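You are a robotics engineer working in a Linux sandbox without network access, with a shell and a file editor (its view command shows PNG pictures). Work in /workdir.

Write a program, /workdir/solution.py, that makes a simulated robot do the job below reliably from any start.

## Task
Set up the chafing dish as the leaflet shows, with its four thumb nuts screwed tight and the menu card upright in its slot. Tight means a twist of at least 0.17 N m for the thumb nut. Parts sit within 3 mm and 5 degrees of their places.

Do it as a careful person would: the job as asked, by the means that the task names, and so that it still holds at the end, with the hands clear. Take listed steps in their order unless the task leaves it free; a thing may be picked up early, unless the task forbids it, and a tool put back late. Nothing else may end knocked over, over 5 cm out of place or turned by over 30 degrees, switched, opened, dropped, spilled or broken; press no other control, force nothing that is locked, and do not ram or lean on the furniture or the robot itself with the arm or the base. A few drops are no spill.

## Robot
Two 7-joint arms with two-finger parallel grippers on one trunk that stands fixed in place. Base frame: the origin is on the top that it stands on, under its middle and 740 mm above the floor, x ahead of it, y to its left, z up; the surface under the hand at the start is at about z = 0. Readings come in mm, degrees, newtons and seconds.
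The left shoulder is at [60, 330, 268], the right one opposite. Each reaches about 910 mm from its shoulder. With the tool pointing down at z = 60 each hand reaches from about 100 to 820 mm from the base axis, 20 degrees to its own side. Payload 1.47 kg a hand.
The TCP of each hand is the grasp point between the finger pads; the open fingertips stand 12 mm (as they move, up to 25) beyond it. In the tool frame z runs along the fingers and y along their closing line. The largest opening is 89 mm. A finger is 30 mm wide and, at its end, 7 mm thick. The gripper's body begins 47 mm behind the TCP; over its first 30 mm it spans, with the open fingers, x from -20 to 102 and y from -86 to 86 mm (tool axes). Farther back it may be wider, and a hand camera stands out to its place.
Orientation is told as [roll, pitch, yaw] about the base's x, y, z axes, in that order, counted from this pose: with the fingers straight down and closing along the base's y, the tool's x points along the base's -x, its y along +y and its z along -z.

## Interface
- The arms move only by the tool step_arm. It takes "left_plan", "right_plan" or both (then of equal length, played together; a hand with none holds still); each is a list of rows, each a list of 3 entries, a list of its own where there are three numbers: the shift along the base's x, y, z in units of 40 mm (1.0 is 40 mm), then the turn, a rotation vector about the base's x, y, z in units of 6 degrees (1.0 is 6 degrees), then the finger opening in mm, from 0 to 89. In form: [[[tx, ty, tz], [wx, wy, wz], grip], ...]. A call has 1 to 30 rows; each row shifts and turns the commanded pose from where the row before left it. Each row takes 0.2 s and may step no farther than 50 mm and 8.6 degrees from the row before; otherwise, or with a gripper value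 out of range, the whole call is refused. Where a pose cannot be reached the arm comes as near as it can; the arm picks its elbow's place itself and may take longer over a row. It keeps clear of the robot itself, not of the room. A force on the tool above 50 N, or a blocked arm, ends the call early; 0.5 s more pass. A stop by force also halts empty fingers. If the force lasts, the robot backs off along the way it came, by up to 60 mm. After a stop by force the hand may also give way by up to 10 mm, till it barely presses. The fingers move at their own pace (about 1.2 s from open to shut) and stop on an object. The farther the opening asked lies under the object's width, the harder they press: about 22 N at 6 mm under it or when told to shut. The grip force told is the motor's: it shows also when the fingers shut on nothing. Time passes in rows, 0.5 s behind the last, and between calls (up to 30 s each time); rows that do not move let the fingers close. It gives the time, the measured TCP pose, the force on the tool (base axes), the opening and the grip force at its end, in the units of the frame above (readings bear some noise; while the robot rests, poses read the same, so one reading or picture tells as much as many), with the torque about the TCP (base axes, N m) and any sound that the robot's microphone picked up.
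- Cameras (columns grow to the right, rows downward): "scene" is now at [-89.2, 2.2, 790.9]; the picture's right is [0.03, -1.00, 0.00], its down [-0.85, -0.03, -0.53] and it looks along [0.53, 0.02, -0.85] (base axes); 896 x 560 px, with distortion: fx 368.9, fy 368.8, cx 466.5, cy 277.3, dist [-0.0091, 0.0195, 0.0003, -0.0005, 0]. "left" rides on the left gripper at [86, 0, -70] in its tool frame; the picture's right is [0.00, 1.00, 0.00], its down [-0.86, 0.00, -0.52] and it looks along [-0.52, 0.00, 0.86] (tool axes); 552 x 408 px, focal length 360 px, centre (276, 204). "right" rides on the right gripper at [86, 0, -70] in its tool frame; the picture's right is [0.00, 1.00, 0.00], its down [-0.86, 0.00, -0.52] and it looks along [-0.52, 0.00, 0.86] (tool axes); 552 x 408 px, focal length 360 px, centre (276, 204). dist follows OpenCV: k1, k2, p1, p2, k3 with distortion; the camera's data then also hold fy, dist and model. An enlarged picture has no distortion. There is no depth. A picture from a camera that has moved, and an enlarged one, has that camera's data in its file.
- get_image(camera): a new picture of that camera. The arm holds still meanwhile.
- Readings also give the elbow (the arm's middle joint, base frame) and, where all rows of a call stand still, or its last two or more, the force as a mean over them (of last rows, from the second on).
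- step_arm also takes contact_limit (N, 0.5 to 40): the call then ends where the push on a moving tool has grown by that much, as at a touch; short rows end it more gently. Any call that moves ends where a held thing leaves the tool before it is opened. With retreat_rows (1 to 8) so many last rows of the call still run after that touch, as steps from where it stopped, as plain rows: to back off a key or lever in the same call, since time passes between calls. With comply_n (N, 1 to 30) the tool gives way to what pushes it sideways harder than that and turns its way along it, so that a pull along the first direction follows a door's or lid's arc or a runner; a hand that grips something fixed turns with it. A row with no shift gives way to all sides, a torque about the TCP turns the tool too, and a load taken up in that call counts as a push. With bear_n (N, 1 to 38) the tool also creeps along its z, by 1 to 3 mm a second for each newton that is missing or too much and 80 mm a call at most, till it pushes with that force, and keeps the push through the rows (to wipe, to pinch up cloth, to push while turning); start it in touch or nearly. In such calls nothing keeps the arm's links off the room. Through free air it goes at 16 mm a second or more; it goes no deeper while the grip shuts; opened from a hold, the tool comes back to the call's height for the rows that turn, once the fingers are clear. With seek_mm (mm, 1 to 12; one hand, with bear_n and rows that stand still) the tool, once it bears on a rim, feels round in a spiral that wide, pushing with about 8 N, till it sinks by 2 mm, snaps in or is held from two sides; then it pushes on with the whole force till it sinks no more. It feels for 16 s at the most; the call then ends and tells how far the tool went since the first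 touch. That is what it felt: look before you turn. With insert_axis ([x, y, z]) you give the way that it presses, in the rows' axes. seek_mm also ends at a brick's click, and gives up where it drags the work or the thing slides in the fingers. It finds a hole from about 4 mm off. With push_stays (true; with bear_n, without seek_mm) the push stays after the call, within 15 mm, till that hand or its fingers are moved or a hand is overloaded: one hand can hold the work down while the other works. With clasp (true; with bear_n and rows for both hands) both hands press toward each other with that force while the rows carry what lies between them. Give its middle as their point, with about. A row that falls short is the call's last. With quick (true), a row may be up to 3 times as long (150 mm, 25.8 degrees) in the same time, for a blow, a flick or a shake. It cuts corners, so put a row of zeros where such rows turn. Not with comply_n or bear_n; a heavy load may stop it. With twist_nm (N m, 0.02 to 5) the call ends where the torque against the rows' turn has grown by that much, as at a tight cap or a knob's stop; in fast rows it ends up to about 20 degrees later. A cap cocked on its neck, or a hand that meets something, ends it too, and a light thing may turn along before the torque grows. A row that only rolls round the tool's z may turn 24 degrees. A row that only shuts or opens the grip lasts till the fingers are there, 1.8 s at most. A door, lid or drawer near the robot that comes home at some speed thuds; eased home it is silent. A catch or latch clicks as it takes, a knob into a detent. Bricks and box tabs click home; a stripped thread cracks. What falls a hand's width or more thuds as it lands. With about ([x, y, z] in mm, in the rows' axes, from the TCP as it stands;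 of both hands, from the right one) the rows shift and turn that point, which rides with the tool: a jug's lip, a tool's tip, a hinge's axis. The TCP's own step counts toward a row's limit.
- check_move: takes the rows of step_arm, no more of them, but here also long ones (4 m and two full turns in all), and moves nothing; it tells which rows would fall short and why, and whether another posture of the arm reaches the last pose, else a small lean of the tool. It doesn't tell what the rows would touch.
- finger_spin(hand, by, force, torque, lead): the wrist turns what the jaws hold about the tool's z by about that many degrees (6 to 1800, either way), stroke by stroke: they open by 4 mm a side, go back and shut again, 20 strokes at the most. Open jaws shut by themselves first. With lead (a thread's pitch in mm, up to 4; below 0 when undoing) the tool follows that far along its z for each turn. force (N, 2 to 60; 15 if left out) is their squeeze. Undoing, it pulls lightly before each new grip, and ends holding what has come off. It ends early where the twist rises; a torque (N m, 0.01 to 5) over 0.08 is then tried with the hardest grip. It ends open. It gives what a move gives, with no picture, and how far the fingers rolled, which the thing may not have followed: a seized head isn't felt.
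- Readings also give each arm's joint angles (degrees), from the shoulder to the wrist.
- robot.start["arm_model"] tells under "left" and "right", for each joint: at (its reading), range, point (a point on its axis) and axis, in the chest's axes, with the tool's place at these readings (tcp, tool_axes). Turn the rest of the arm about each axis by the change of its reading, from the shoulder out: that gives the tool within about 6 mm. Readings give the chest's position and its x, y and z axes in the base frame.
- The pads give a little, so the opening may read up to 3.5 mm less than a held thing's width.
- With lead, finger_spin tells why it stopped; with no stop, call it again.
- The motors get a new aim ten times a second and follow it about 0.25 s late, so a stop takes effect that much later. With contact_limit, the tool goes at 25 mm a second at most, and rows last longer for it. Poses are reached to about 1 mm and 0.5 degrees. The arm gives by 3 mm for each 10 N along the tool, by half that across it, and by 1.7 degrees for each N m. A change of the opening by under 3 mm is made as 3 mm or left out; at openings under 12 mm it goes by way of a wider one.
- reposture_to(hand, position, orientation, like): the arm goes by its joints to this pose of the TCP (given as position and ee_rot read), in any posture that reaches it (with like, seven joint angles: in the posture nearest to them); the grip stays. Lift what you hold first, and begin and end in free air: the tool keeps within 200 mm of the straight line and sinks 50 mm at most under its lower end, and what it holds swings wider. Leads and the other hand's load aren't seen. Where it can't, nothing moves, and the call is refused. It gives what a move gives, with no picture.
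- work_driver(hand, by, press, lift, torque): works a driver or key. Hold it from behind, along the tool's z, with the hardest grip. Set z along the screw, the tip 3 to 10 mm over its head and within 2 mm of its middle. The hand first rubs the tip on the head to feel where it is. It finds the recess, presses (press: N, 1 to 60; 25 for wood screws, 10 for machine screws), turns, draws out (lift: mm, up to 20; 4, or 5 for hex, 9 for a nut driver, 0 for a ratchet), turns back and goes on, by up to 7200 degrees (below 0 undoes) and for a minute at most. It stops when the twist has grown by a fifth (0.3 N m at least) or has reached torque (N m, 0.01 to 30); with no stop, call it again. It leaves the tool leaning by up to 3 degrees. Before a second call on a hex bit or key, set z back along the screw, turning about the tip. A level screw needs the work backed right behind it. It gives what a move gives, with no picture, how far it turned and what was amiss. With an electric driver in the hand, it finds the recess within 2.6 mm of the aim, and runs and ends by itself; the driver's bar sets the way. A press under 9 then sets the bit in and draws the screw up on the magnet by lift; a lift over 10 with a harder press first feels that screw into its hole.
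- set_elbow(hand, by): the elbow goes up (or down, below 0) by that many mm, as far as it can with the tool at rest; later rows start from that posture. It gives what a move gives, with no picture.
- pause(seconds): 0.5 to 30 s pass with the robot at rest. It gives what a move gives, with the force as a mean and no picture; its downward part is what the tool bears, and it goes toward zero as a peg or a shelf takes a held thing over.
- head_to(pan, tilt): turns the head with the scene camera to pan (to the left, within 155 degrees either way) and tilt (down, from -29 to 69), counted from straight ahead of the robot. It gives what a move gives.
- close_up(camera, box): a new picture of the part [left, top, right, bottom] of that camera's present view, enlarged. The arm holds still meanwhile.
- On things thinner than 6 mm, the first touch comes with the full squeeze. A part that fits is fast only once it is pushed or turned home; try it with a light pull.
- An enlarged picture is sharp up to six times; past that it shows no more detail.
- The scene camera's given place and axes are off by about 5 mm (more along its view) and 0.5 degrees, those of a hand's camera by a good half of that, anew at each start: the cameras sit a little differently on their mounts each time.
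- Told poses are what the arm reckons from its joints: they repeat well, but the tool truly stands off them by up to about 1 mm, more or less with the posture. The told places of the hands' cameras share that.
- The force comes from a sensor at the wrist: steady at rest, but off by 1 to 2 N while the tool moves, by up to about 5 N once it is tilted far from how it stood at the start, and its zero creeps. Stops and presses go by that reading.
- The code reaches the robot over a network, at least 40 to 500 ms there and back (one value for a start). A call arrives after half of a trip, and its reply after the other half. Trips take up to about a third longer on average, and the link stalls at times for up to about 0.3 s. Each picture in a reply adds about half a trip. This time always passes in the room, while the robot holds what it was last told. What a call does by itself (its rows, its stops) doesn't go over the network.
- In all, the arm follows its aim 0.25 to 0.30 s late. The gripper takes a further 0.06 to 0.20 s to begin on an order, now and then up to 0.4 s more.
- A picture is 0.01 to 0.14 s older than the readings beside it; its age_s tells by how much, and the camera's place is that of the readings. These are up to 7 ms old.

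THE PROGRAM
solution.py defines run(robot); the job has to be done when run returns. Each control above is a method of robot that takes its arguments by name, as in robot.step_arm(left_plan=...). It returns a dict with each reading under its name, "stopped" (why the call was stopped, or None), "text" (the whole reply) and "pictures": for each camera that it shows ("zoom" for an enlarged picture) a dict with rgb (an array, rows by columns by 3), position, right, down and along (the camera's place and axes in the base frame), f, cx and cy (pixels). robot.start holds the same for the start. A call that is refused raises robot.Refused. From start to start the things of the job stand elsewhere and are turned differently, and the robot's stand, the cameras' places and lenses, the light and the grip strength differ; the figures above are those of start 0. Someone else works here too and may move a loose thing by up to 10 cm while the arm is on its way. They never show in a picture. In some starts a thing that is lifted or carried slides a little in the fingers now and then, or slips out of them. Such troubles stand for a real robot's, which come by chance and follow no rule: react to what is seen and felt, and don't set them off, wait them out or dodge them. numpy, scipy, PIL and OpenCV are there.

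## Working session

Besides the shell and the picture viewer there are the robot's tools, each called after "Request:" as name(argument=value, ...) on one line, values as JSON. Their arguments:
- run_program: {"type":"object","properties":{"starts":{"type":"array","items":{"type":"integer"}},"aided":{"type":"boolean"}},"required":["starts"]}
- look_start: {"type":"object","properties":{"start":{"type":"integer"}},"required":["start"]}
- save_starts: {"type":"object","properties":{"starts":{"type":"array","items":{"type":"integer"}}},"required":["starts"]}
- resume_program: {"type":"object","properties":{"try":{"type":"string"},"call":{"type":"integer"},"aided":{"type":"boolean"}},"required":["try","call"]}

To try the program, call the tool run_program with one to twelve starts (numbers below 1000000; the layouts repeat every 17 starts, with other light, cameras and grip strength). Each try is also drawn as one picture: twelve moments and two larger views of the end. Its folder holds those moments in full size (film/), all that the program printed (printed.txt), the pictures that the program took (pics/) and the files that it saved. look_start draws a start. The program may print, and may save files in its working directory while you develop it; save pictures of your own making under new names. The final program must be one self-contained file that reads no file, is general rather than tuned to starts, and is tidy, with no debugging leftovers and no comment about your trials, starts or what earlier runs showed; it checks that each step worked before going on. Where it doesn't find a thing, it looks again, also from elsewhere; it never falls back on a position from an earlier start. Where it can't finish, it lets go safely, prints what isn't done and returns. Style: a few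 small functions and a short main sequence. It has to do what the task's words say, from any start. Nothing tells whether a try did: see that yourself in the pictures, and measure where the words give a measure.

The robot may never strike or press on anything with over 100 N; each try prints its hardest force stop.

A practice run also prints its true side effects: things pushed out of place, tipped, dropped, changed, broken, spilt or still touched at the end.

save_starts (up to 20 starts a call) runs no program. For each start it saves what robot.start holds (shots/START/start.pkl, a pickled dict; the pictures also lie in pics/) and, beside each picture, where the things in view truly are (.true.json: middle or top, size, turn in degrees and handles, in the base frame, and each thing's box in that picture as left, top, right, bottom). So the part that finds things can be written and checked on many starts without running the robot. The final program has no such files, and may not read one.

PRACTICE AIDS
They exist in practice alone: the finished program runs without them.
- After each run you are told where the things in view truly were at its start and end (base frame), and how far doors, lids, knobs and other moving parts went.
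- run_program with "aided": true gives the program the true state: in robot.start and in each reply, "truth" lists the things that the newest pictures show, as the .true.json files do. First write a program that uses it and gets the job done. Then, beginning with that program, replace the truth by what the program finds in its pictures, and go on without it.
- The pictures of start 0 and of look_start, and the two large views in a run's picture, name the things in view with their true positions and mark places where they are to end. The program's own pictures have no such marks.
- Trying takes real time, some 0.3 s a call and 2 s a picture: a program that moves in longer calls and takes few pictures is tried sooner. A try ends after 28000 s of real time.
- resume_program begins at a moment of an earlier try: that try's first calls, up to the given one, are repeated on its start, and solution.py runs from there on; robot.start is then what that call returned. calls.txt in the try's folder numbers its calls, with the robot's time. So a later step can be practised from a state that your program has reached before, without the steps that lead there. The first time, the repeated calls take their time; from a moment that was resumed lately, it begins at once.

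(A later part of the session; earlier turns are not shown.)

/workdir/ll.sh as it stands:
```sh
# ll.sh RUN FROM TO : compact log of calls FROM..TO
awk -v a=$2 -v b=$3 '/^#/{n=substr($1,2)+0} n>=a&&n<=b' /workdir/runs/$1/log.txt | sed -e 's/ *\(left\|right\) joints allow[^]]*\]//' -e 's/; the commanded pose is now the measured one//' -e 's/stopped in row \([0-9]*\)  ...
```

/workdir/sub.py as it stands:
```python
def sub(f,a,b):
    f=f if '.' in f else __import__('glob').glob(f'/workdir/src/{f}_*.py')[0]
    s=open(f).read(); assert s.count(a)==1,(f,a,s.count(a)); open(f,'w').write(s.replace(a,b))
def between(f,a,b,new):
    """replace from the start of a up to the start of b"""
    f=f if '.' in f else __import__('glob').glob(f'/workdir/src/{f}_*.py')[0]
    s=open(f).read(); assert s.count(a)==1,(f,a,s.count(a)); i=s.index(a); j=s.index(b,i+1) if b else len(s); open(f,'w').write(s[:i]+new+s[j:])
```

```bash
cd /workdir && W=215 sh ll.sh 023_start9 272 400 | grep -v "pic \(left\|right\)$"
```

```text
#273 pic scene
== SAVED lid at call 273
== PLAN dish lid right 1 [0 0 14 270] tilt 0 [ 73. 23. 0. 101. -0. 56. -54.] 1.0
#274 rep right [73 23 0 101 0 56 -54]  -> t429.0 [223.7 213.0 138.7] [0.0 0.0 -52.8] F [-0.1 0.1 0.1] gap 50.2 0.0
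#275 r=1x[0 0 0 0 0 0] g70  -> t430.5 [224.4 212.3 139.4] [0.0 0.0 -52.6] F [-0.1 0.2 0.1] gap 69.9 0.1
 fit dish lid 1 OK q0.94 n92 (225.5 211.9 -0.0|0.0 -0.0 37.0) d [ 0.98 -0.82 -0. ] [ 0. 0. -0.26] err[ 0.5 -0.1 -0.5] yaw0.0 tilt0
#277 r=4x[ 1.1 -0.4 -73.5 0. 0. -0.4] g38  -> t432.2 [225.9 212.7 65.8] [-0.1 -0.1 -53.1] F [0.0 0.5 0.1] gap 38.0 0.0
 fit dish lid 1 OK q0.89 n71 (225.6 212.1 -0.0|0.0 -0.0 36.9) d [ 0.1 0.13 -0. ] [ 0. 0. -0.07] err[ 0.6 0.1 -0.5] yaw-0.1 tilt0
#279 r=2x[ -0.3 -0.6 -26.9 0.1 -0. 0. ] g38 contact_limit=6  -> t434.2 [226.3 211.7 38.9] [-0.1 -0.1 -53.1] F [-0.1 0.2 -0.1] gap 38.0 0.1
#280 r=1x[0 0 0 0 0 0] g0  -> t435.7 [226.3 211.6 38.9] [-0.1 -0.1 -53.1] F [-0.2 0.3 -0.1] gap 23.6 27.7
 fit dish lid 1 OK q0.82 n68 (226.3 211.9 -0.0|0.0 -0.0 37.0) d [ 0.7 -0.17 -0. ] [ 0.03 -0.04 0.03] err[ 0.3 -0.1 -0.5] yaw-0.0 tilt0
#282 r=3x[ 0. 0. 35. 0. 0. 0.] g0  -> t437.2 [226.2 211.2 73.3] [-0.1 -0.1 -53.1] F [0.1 0.5 -1.7] gap 23.6 28.1
#283 rep right [71 22 2 104 -2 54 -53]  -> t438.3 [224.0 200.6 132.7] [-0.1 -0.5 -53.1] F [-0.4 0.2 -0.8] gap 23.6 27.9
#284 rep right [20 3 0 102 0 76 -19]  -> t440.9 [520.7 -159.1 298.3] [-0.1 -0.3 -140.8] F [-0.2 0.0 -1.2] gap 23.6 27.6
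#285 rep right [20 10 0 102 0 69 -19]  -> t442.8 [550.1 -149.1 248.3] [-0.1 -0.3 -140.8] F [-0.1 0.1 -1.3] gap 23.6 27.3
 fit food dish 1 OK q0.70 n26 (550.7 -148.6 84.0|0.0 -0.0 -51.3) d [0.44 0.08 0. ] [-0. 0. -0.37] err[ 0.7 0.4 -1. ] yaw0.7 tilt0
 load dish lid OK q0.71 n70 (551.8 -150.0 208.7|0.6 -3.3 -49.3) d [ 1.48 -0.79 -0.73] [-1.96 -2.73 1.45] err[ 1.1 -0.4 2.1] yaw-0.3 tilt2
#288 r=3x[ 0.7 -0.1 -42.6 2.1 2.6 -2. ] g0 contact_limit=8  -> t445.8 [550.6 -149.3 204.4] [-3.6 -0.7 -143.1] F [-0.1 0.2 -1.2] gap 23.6 28.4
 fit food dish 1 FAIL q0.00 n0 (550.7 -148.6 84.0|0.0 -0.0 -51.3) d [0. 0. 0.] [0. 0. 0.] err[ 0.7 0.4 -1. ] yaw0.7 tilt0
 fit water pan 1 OK q0.89 n41 (517.6 -108.1 81.0|0.0 -0.0 -51.5) d [-0.41 -0.78 -0. ] [-0. 0. 0.55] err[ 0.6 -0.1 -0. ] yaw0.5 tilt0
 load dish lid OK q0.81 n69 (549.8 -148.5 163.6|-1.2 1.0 -51.0) d [-0.81 -0.06 -1.12] [-0.33 1.64 0.59] err[ 0.2 -0.5 0.1] yaw-0.0 tilt1
#291 r=1x[ -0.1 -0.5 -10.6 -0. -1.5 0.3] g0 contact_limit=8  -> t448.2 [550.8 -149.9 193.2] [-2.7 0.4 -142.6] F [-0.2 0.2 -1.4] gap 23.6 28.0
#292 r=6x[ 0. 0. -16.4 0. 0. 0. ] g0 contact_limit=6  -> t450.2 [551.5 -149.6 182.6] [-2.5 0.4 -142.7] F [-0.6 0.2 0.6] gap 23.6 28.3 STOP6 touch; the commanded pose now lies on the row's line as far along as the to
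#293 r=1x[0 0 0 0 0 0] g33  -> t451.2 [550.4 -149.7 182.5] [-2.5 0.4 -142.7] F [-0.3 0.4 0.1] gap 32.3 0.1
#294 r=4x[ 0.7 -0.9 25. 0. 0. 0. ] g33  -> t452.7 [551.9 -150.0 207.4] [-2.5 0.4 -142.7] F [-0.2 -0.1 -0.2] gap 32.3 0.1
#295 r=4x[ 2. -2.6 74.9 0. 0. 0. ] g50  -> t454.4 [553.3 -152.9 282.5] [-2.5 0.4 -142.7] F [-0.2 0.1 -0.2] gap 49.8 0.0
 fit food dish 1 OK q0.84 n28 (551.8 -146.7 84.0|-0.0 -0.0 -51.5) d [1.06 2.36 0. ] [-0. 0. -0.8] err[ 0.8 2.3 -1. ] yaw0.5 tilt0
 fit dish lid 1 OK q0.92 n92 (550.7 -149.1 140.1|-0.0 0.0 -50.7) d [-1.02 -2.33 0.14] [0.01 0.02 0.84] err[-0.3 -0.1 -1.4] yaw0.3 tilt0
== DONE dish lid call 296 t 454.4
== PLAN dish lid right 2 [0 0 14 270] tilt 0 [ 54. 21. 0. 105. 0. 54. -81.] 0.2
#297 rep right [54 18 0 105 0 57 -81]  -> t456.9 [384.5 110.6 163.0] [-0.2 -0.1 -44.9] F [-0.2 0.2 0.2] gap 49.8 0.0
#298 rep right [54 21 0 105 0 54 -81]  -> t457.8 [389.2 115.7 138.9] [-0.3 0.0 -45.2] F [0.0 0.1 -0.1] gap 49.8 0.0
#299 r=1x[0 0 0 0 0 0] g70  -> t459.1 [388.9 115.8 138.6] [-0.3 0.0 -45.1] F [-0.2 0.2 -0.2] gap 69.5 0.2
 fit dish lid 1 OK q0.94 n92 (388.3 115.9 -0.0|0.0 -0.0 45.0) d [-0.2 -0.03 -0. ] [ 0. 0. -0.06] err[ 0.3 0.9 -0.5] yaw0.0 tilt0
#301 r=4x[ -0.6 0.1 -72.7 0.2 -0.2 0.1] g38  -> t460.8 [388.5 115.6 65.8] [0.4 0.0 -44.7] F [-0.2 0.4 0.1] gap 37.6 0.1
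 fit dish lid 1 OK q0.86 n71 (388.3 115.4 0.0|0.0 -0.0 45.0) d [ 0.01 -0.53 0. ] [-0. -0. -0.06] err[ 0.3 0.4 -0.5] yaw-0.0 tilt0
#303 r=2x[ -0.2 -0.2 -26.9 -0.3 0.3 -0.3] g38 contact_limit=6  -> t462.8 [388.2 116.0 39.0] [-0.1 0.0 -45.1] F [-0.4 0.3 0.3] gap 37.6 0.1
#304 r=1x[0 0 0 0 0 0] g0  -> t464.3 [388.5 115.8 38.8] [0.0 -0.1 -45.1] F [-0.1 0.0 -0.1] gap 23.6 28.0
 fit dish lid 1 OK q0.82 n68 (388.9 115.5 -0.0|-0.0 -0.1 44.8) d [ 0.6 0.13 -0. ] [ 0.05 -0.05 -0.14] err[ 0.9 -0.5 -0.5] yaw-0.2 tilt0
#306 r=3x[ 0. 0. 35. 0. 0. 0.] g0  -> t465.9 [387.6 115.6 74.4] [0.0 0.0 -45.1] F [-0.2 0.6 -1.2] gap 23.6 27.8
#307 rep right [51 15 3 108 -2 58 -80]  -> t467.1 [377.9 96.8 172.2] [0.2 -0.8 -45.2] F [0.0 -0.2 -1.1] gap 23.6 27.7
#308 rep right [32 3 0 107 0 70 -6]  -> t469.5 [477.2 -71.9 268.8] [0.0 -0.1 -142.4] F [-0.1 0.4 -1.3] gap 23.6 27.8
#309 rep right [32 6 0 107 0 67 -6]  -> t470.5 [487.3 -64.6 246.3] [0.0 -0.1 -142.3] F [0.1 0.0 -1.6] gap 23.6 28.0
 fit food dish 1 FAIL q0.38 n26 (486.2 -65.5 84.0|0.0 0.0 127.6) d [-0.78 -0.61 0. ] [ 0. -0. 0.16] err[ 2.2 1.5 -1. ] yaw-0.4 tilt0
 fit water pan 1 OK q0.87 n65 (516.9 -107.1 81.0|0.0 -0.0 -51.7) d [-2.39 -1.83 -0. ] [ 0. -0. 0.54] err[-0.1 0.9 -0. ] yaw0.3 tilt0
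 load dish lid OK q0.85 n68 (487.0 -65.0 207.5|-0.0 -0.1 -52.4) d [-0.01 0. -0.01] [-0. 0.01 -0.01] err[-0. 0. -0.] yaw-0.4 tilt0
#312 r=3x[ -2.7 -2.1 -41.5 0.1 0. 0.4] g0 contact_limit=8  -> t473.3 [484.4 -67.3 204.6] [0.0 -0.1 -142.3] F [-0.2 0.3 -1.0] gap 23.6 28.1
 fit food dish 1 OK q0.64 n14 (486.4 -65.4 84.0|0.0 0.0 127.9) d [ 2.17 1.69 -0. ] [-0. 0. -0.13] err[ 2.4 1.6 -1. ] yaw-0.1 tilt0
 load dish lid OK q0.82 n68 (484.5 -67.7 165.9|-0.5 -0.5 -52.1) d [0.47 0.06 0.13] [-0.62 0.17 0.31] err[ 0.6 0.5 -0.6] yaw-0.1 tilt0
#315 r=1x[ 1.8 1.8 -12.9 0.7 -0.1 -0.1] g0 contact_limit=8  -> t475.0 [486.8 -64.7 192.4] [-0.4 0.2 -142.3] F [-0.1 0.3 -1.5] gap 23.6 27.4
#316 r=1x[-0.3 -0.4 0. 0. 0. 0. ] g0  -> t475.9 [486.8 -64.8 192.6] [-0.4 0.3 -142.3] F [-0.2 0.0 -1.4] gap 23.6 27.8
#317 r=1x[-0.3 -0.3 0. 0. 0. 0. ] g0  -> t476.8 [485.9 -66.0 191.9] [-0.4 0.2 -142.3] F [-0.2 0.2 -1.3] gap 23.6 27.8
#318 r=1x[0.2 0.3 0. 0. 0. 0. ] g0  -> t477.7 [486.0 -65.9 191.9] [-0.4 0.3 -142.3] F [-0.1 0.2 -1.3] gap 23.6 28.1
#319 r=1x[0.1 0.3 0. 0. 0. 0. ] g0  -> t478.6 [486.9 -64.8 192.5] [-0.4 0.3 -142.3] F [-0.6 0.1 -1.4] gap 23.6 28.1
#320 r=6x[ 0. 0. -17.8 0. 0. 0. ] g0 contact_limit=6  -> t480.5 [486.5 -64.7 180.8] [-0.3 0.2 -142.3] F [-0.5 -0.2 0.8] gap 23.6 28.0 STOP6 touch; the commanded pose now lies on the row's line as far along as the to
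#321 r=1x[0 0 0 0 0 0] g33  -> t481.8 [486.5 -64.8 180.8] [-0.7 0.5 -142.3] F [0.1 0.1 0.1] gap 32.3 0.0
#322 r=4x[ 0.2 -0.2 25. 0. 0. 0. ] g33  -> t483.3 [486.4 -65.8 205.6] [-0.7 0.5 -142.3] F [-0.2 0.0 -0.1] gap 32.3 0.1
#323 r=4x[ 0.6 -0.7 75. 0. 0. 0. ] g50  -> t484.8 [486.6 -66.0 280.1] [-0.7 0.6 -142.3] F [0.1 0.0 -0.5] gap 49.8 0.1
 fit food dish 1 OK q0.85 n17 (486.3 -65.4 84.0|0.0 0.0 127.9) d [-0.14 -0.02 -0. ] [-0. -0. 0.06] err[ 2.3 1.6 -1. ] yaw-0.1 tilt0
 fit dish lid 1 OK q0.80 n92 (486.3 -65.3 140.2|-0.0 -0.1 -52.1) d [-0.01 0.09 0.23] [-0.06 -0.03 0.01] err[ 0.3 -0.3 -1.3] yaw-0.1 tilt0
== DONE dish lid call 324 t 484.8
== PLAN menu card left 67 [0 0 49 0] tilt 12 [ 19. 15. 0. 108. 8. 46. -36.] 0.7
== PLAN menu card left 43 [0 0 46 0] tilt 12 [ 19. 16. 0. 109. 9. 46. -36.] 0.6
== PLAN menu card left 31 [0 0 43 0] tilt 12 [ 19. 16. 0. 109. 9. 45. -36.] 0.5
#325 rep right [26 -16 -45 105 -11 85 0]  -> t489.6 [442.9 -521.6 370.1] [-0.3 1.8 163.0] F [-0.3 0.3 -0.2] gap 49.8 0.0
#326 pic scene
== SAVED card at call 326
== PLAN menu card left 11 [0 0 43 0] tilt 12 [ 19. 16. 0. 109. 9. 45. -36.] 0.1
#327 rep left [19 16 0 109 9 45 -36]  -> t491.8 [600.3 128.5 175.5] [-0.2 11.9 131.0] F [0.5 -0.1 0.4] gap 50.2 0.1
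#328 l=1x[0 0 0 0 0 0] g70  -> t493.9 [599.1 129.4 175.5] [-0.1 12.0 130.6] F [0.3 -0.1 0.2] gap 69.9 0.0
 fit menu card 1 OK q0.87 n58 (598.6 127.3 5.0|-0.0 0.0 130.6) d [-2.07 -0.92 -0. ] [ 0. -0. -0.19] err[-0.4 0.3 -0.5] yaw-0.4 tilt0
#330 l=4x[ -1.8 -0.6 -78.4 -0.1 0.1 -0. ] g18  -> t495.6 [597.7 129.2 96.5] [0.0 11.8 130.6] F [0.6 -0.1 0.4] gap 17.9 0.1
 fit menu card 1 OK q0.87 n58 (598.2 127.5 5.0|-0.0 0.0 130.7) d [-0.36 0.2 0. ] [ 0. -0. 0.06] err[-0.8 0.5 -0.5] yaw-0.3 tilt0
#332 l=2x[ -0.8 -0.2 -21.4 -0.2 -0.1 0.1] g18 contact_limit=6  -> t497.4 [596.0 129.0 75.6] [0.4 12.2 131.1] F [0.4 -0.3 0.2] gap 17.9 0.0
#333 l=1x[0 0 0 0 0 0] g0  -> t498.9 [595.9 129.1 75.6] [0.0 12.5 131.1] F [0.2 0.1 0.0] gap 4.2 25.6
 fit menu card 1 OK q0.61 n44 (598.2 126.1 5.0|-0.1 0.0 131.3) d [ 0.01 -1.46 0. ] [ 0.1 -0.11 0.59] err[ 0.1 -1. -0.5] yaw0.3 tilt1
#335 l=3x[ 0. 0. 35. 0. 0. 0.] g0  -> t500.4 [596.3 129.1 110.5] [0.0 12.5 131.1] F [0.3 -0.3 0.1] gap 4.2 25.6
#336 rep left [24 39 0 73 25 68 -37]  -> t502.2 [624.5 -14.6 179.2] [19.7 12.4 130.6] F [0.4 0.2 -0.1] gap 4.2 26.1
#337 rep left [24 42 0 73 25 65 -37]  -> t503.2 [633.8 -13.1 148.6] [19.7 11.8 131.6] F [0.5 -0.6 -0.2] gap 4.2 25.5
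 fit burner tray 1 OK q0.86 n18 (518.4 -108.5 -0.0|0.0 0.0 128.0) d [-1.63 -3.13 0. ] [ 0. -0. 0.32] err[ 0.1 0.3 -0. ] yaw0.0 tilt0
 load menu card OK q0.85 n51 (617.4 -29.8 83.5|19.3 -1.0 127.7) d [0.02 0.66 1.5 ] [0.68 0.7 0.17] err[0.9 0.4 2.5] yaw-0.3 tilt19
#340 l=3x[-20.1 -15.4 -40.7 -0.6 -0.8 0.3] g0 contact_limit=8  -> t506.2 [612.8 -29.0 107.2] [19.3 12.6 132.0] F [0.4 -0.3 0.2] gap 4.2 25.9
 fit burner tray 1 OK q0.88 n22 (518.5 -108.7 -0.0|0.0 0.0 128.1) d [ 0.07 -0.16 0. ] [ 0. -0. 0.05] err[ 0.2 0.1 -0. ] yaw0.1 tilt0
 load menu card OK q0.73 n53 (597.5 -46.2 42.0|18.8 -0.2 128.2) d [-0. -0. 0.] [ 0.01 -0.01 -0. ] err[ 0.5 -0.8 1. ] yaw0.2 tilt18
#343 l=1x[ 0.9 0.4 -12.3 -0.3 0. -0.2] g0 contact_limit=8  -> t507.8 [613.8 -28.3 95.4] [19.6 13.0 132.1] F [0.5 -0.2 0.1] gap 4.2 25.8
#344 l=1x[-0.6 -0.4 0. 0. 0. 0. ] g0  -> t508.7 [613.7 -28.3 94.5] [19.6 12.9 132.1] F [0.6 -0.2 0.0] gap 4.2 25.8
#345 l=4x[ 0. 0. -11.8 0. 0. 0. ] g0 contact_limit=3  -> t510.2 [613.3 -28.6 87.0] [19.6 12.9 132.2] F [0.6 -0.4 0.1] gap 4.2 25.6 STOP4 touch; the commanded pose now lies on the row's line as far along as the tool 
#346 l=1x[0 0 0 0 0 0] g13  -> t511.3 [613.4 -28.8 87.8] [19.6 12.9 131.7] F [0.2 -0.4 0.2] gap 12.9 0.3
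#347 l=4x[ 6.5 4.9 23.6 0. 0. 0. ] g13  -> t512.8 [620.1 -23.7 111.0] [19.6 12.9 131.8] F [0.2 -0.2 0.3] gap 12.9 0.0
#348 l=4x[19.5 14.8 70.9 0. 0. 0. ] g50  -> t514.3 [639.3 -9.0 181.3] [19.6 12.8 131.8] F [0.4 -0.1 -0.1] gap 50.2 0.1
 fit menu card 1 OK q0.76 n71 (598.4 -45.4 21.3|17.6 5.8 129.1) d [-0.01 0.7 -0.34] [-3.66 -4.72 1.1 ] err[0.2 3.9 2.4] yaw1.1 tilt13
#350 rep left [32 45 0 65 0 70 70]  -> t517.5 [629.6 -21.6 144.8] [0.2 0.1 -141.9] F [0.1 -0.1 0.0] gap 50.2 0.1
#351 l=1x[0 0 0 0 0 0] g20  -> t518.8 [629.6 -21.4 144.6] [0.2 0.1 -142.0] F [0.1 -0.1 0.0] gap 20.1 0.1
 fit burner tray 1 OK q0.80 n90 (518.9 -108.3 -0.0|0.0 0.0 128.0) d [0.41 0.38 0. ] [-0. -0. -0.03] err[ 0.6 0.5 -0. ] yaw0.0 tilt0
#353 l=3x[ 0.8 0.3 -59.6 0.1 0.2 0. ] g20 contact_limit=4  -> t522.1 [630.5 -21.3 85.2] [-0.1 -0.3 -142.0] F [0.2 -0.3 0.2] gap 20.1 0.0
#354 l=15x[-16.5 -12.9 0. 0. 0. 0. ] g20 contact_limit=3  -> t525.8 [614.2 -34.7 84.9] [-0.1 -0.3 -142.0] F [0.4 -0.2 0.0] gap 20.1 0.1
#355 l=1x[ 3.9 3.1 -0. 0. 0. 0. ] g20  -> t526.6 [618.3 -31.6 85.7] [-0.1 -0.3 -142.0] F [0.0 -0.3 0.2] gap 20.1 0.1
#356 l=2x[ 0. 0. 25. 0. 0. 0.] g20  -> t527.7 [617.9 -31.4 109.9] [-0.1 -0.3 -142.0] F [0.0 -0.1 -0.2] gap 20.1 0.1
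#357 l=1x[-14.2 -11.1 0. 0. 0. 0. ] g20  -> t528.6 [604.3 -42.3 110.1] [-0.1 -0.2 -141.9] F [0.0 -0.2 0.2] gap 20.1 0.1
#358 l=11x[ 0. 0. -22. 0. 0. 0.] g20 contact_limit=4  -> t531.7 [604.1 -43.1 92.2] [-0.1 -0.3 -142.0] F [0.7 -0.4 0.9] gap 20.1 0.2 STOP11 touch; the commanded pose now lies on the row's line as far along as the too
#359 l=1x[0 0 0 0 0 0] g29  -> t533.0 [604.0 -43.1 92.1] [-0.1 -0.3 -142.0] F [0.4 -0.2 0.4] gap 28.9 0.0
#360 l=4x[ 0. -0. 25. 0. 0. 0.] g29  -> t534.5 [603.9 -42.7 117.3] [0.0 -0.3 -142.0] F [0.3 -0.3 0.1] gap 28.9 0.0
#361 l=4x[ 0. 0. 75. 0. 0. 0.] g50  -> t536.0 [604.1 -42.3 191.8] [0.0 -0.3 -142.0] F [0.3 -0.2 -0.1] gap 50.2 0.0
 fit burner tray 1 OK q0.87 n72 (518.6 -108.0 -0.0|0.0 0.0 128.0) d [-0.29 0.23 0. ] [ 0. -0. -0.04] err[ 0.3 0.7 -0. ] yaw-0.0 tilt0
 fit menu card 1 OK q0.92 n56 (598.9 -45.2 12.0|-0.0 0.0 128.2) d [-0.07 0.04 0.05] [ 0. -0.01 0.22] err[ 0.9 -0.2 -0.5] yaw0.2 tilt0
== DONE menu card call 362 t 536.0
```

View /workdir/runs/023_start9/film.png

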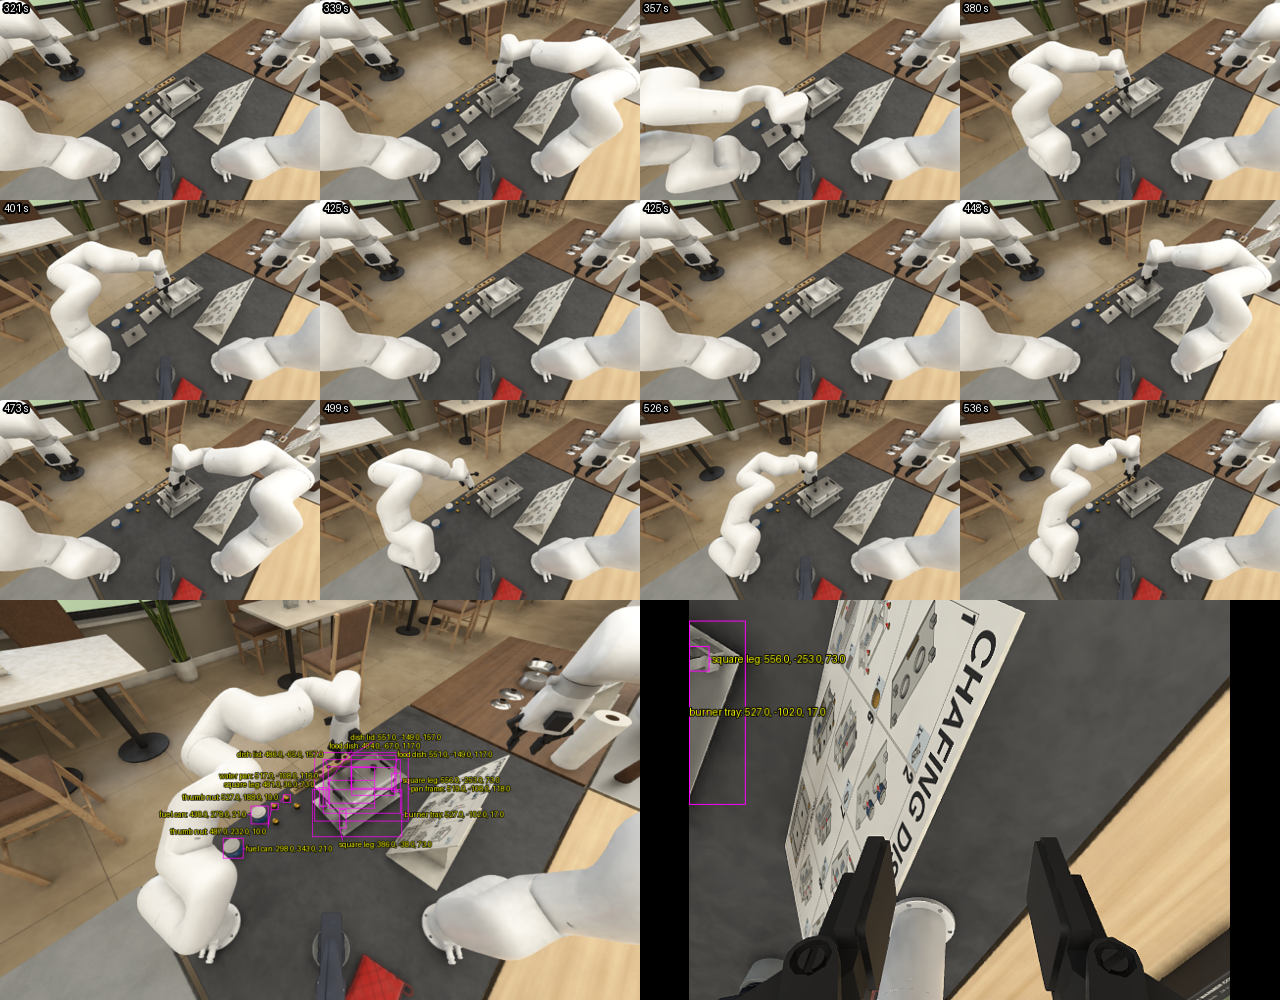

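```bash
cd /workdir
grep -h -A1 "finger_spin" runs/020_start9/log.txt | cut -c1-420 | sed -n 1,8p; grep -h -i "left the\|leaves\|slipp\|thud" runs/02*/log.txt | cut -c1-330 | head -6
```

```text
#266 finger_spin hand=right by=1800 force=15 torque=0.25 lead=1 
     t445.2/605 [648.3, -179.8, 153.9] [0.3, -0.8, 21.2] F [-0.4, 0.2, 0.1] M [-0.07, -0.07, -0.01] gap 35.7 0.0 fingers rolled: 1050.0 strokes: 7
#267 finger_spin hand=right by=1800 force=15 torque=0.25 lead=1 
     t506.5/691 [647.2, -180.3, 151.9] [0.0, -1.2, 10.9] F [-0.3, 0.2, 0.3] M [-0.08, -0.07, 0.0] gap 35.7 0.1 fingers rolled: 910.0 strokes: 6
#268 finger_spin hand=right by=1800 force=15 torque=0.25 lead=1 
     t539.7/739 [647.9, -179.5, 152.2] [-0.7, 0.9, 158.4] F [-0.1, -0.3, -0.1] M [0.0, -0.03, 0.01] gap 36.1 0.1 fingers rolled: 205.0 strokes: 4 stopped: the twist at the wrist rose to the torque asked for
--
#295 finger_spin hand=right by=1800 force=15 torque=0.25 lead=1 
     t299.2/407 [734.8, -79.6, 148.0] [-0.1, 23.7, 141.4] F [-0.1, 0.5, 1.7] M [-0.06, -0.01, -0.01] gap 0.0 17.7 left joints allow a turn about the tool's z of: [180.0, -200.0] stopped in row 3 (left hand): the held thing left the tool; the commanded pose is now the measured one
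== PRINT the left hand was stopped: stopped in row 3 (left hand): the held thing left the tool; the commanded pose is now the measured one
     t223.9/339 [402.9, -37.7, 206.5] [27.5, 23.9, -120.1] F [1.5, -0.6, 0.1] M [0.07, 0.1, 0.07] gap 8.8 1.6 stopped (right hand): the held thing left the tool; the commanded pose is now the measured one
== PRINT the pan frame has slipped
    raise Trouble(f"the {self.load.kind.name} has slipped")
prog.Trouble: the pan frame has slipped
```

```bash
cd /workdir && ls -la src && grep -n "slack" src/g_handling.py src/i_job.py | head -20
```

```text
total 84
drwxr-xr-x 2 agent agent  4096 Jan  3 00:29 .
drwxr-xr-x 9 agent agent  4096 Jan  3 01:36 ..
-rw-r--r-- 1 agent agent  1705 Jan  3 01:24 a_geometry.py
-rw-r--r-- 1 agent agent  7129 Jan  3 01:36 b_parts.py
-rw-r--r-- 1 agent agent 10965 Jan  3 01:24 c_vision.py
-rw-r--r-- 1 agent agent  5284 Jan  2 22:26 d_reach.py
-rw-r--r-- 1 agent agent  9088 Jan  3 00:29 e_robot.py
-rw-r--r-- 1 agent agent  6746 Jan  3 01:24 f_finding.py
-rw-r--r-- 1 agent agent  8547 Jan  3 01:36 g_handling.py
-rw-r--r-- 1 agent agent  5334 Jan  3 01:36 h_steps.py
-rw-r--r-- 1 agent agent  2035 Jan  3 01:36 i_job.py
src/g_handling.py:16:    slack: float                                    # a touch higher than this over the seat is on its rim
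src/g_handling.py:69:def settle(arm, goal, slack):
src/g_handling.py:70:    """Takes the load to pose `goal`, within `slack` if it can; the last small steps are halved, as they overshoot."""
src/g_handling.py:74:        turn *= abs(turn) > 110 * slack / max(arm.load.kind.size, 80)
src/g_handling.py:75:        if norm(miss[:2]) < slack and not turn.any():
src/g_handling.py:183:    for height, slack in ((18, 2), (5, 0.4)):
src/g_handling.py:186:        settle(arm, shifted(seat.pose @ pose(yaw=turn), z=seat.depth + height), slack)
src/g_handling.py:198:    level, slack = seat.pose[2, 3], seat.slack
src/g_handling.py:199:    if lower(arm, level) > slack and lower(arm, level) > slack:
src/g_handling.py:201:        if lower(arm, level) > slack:
```

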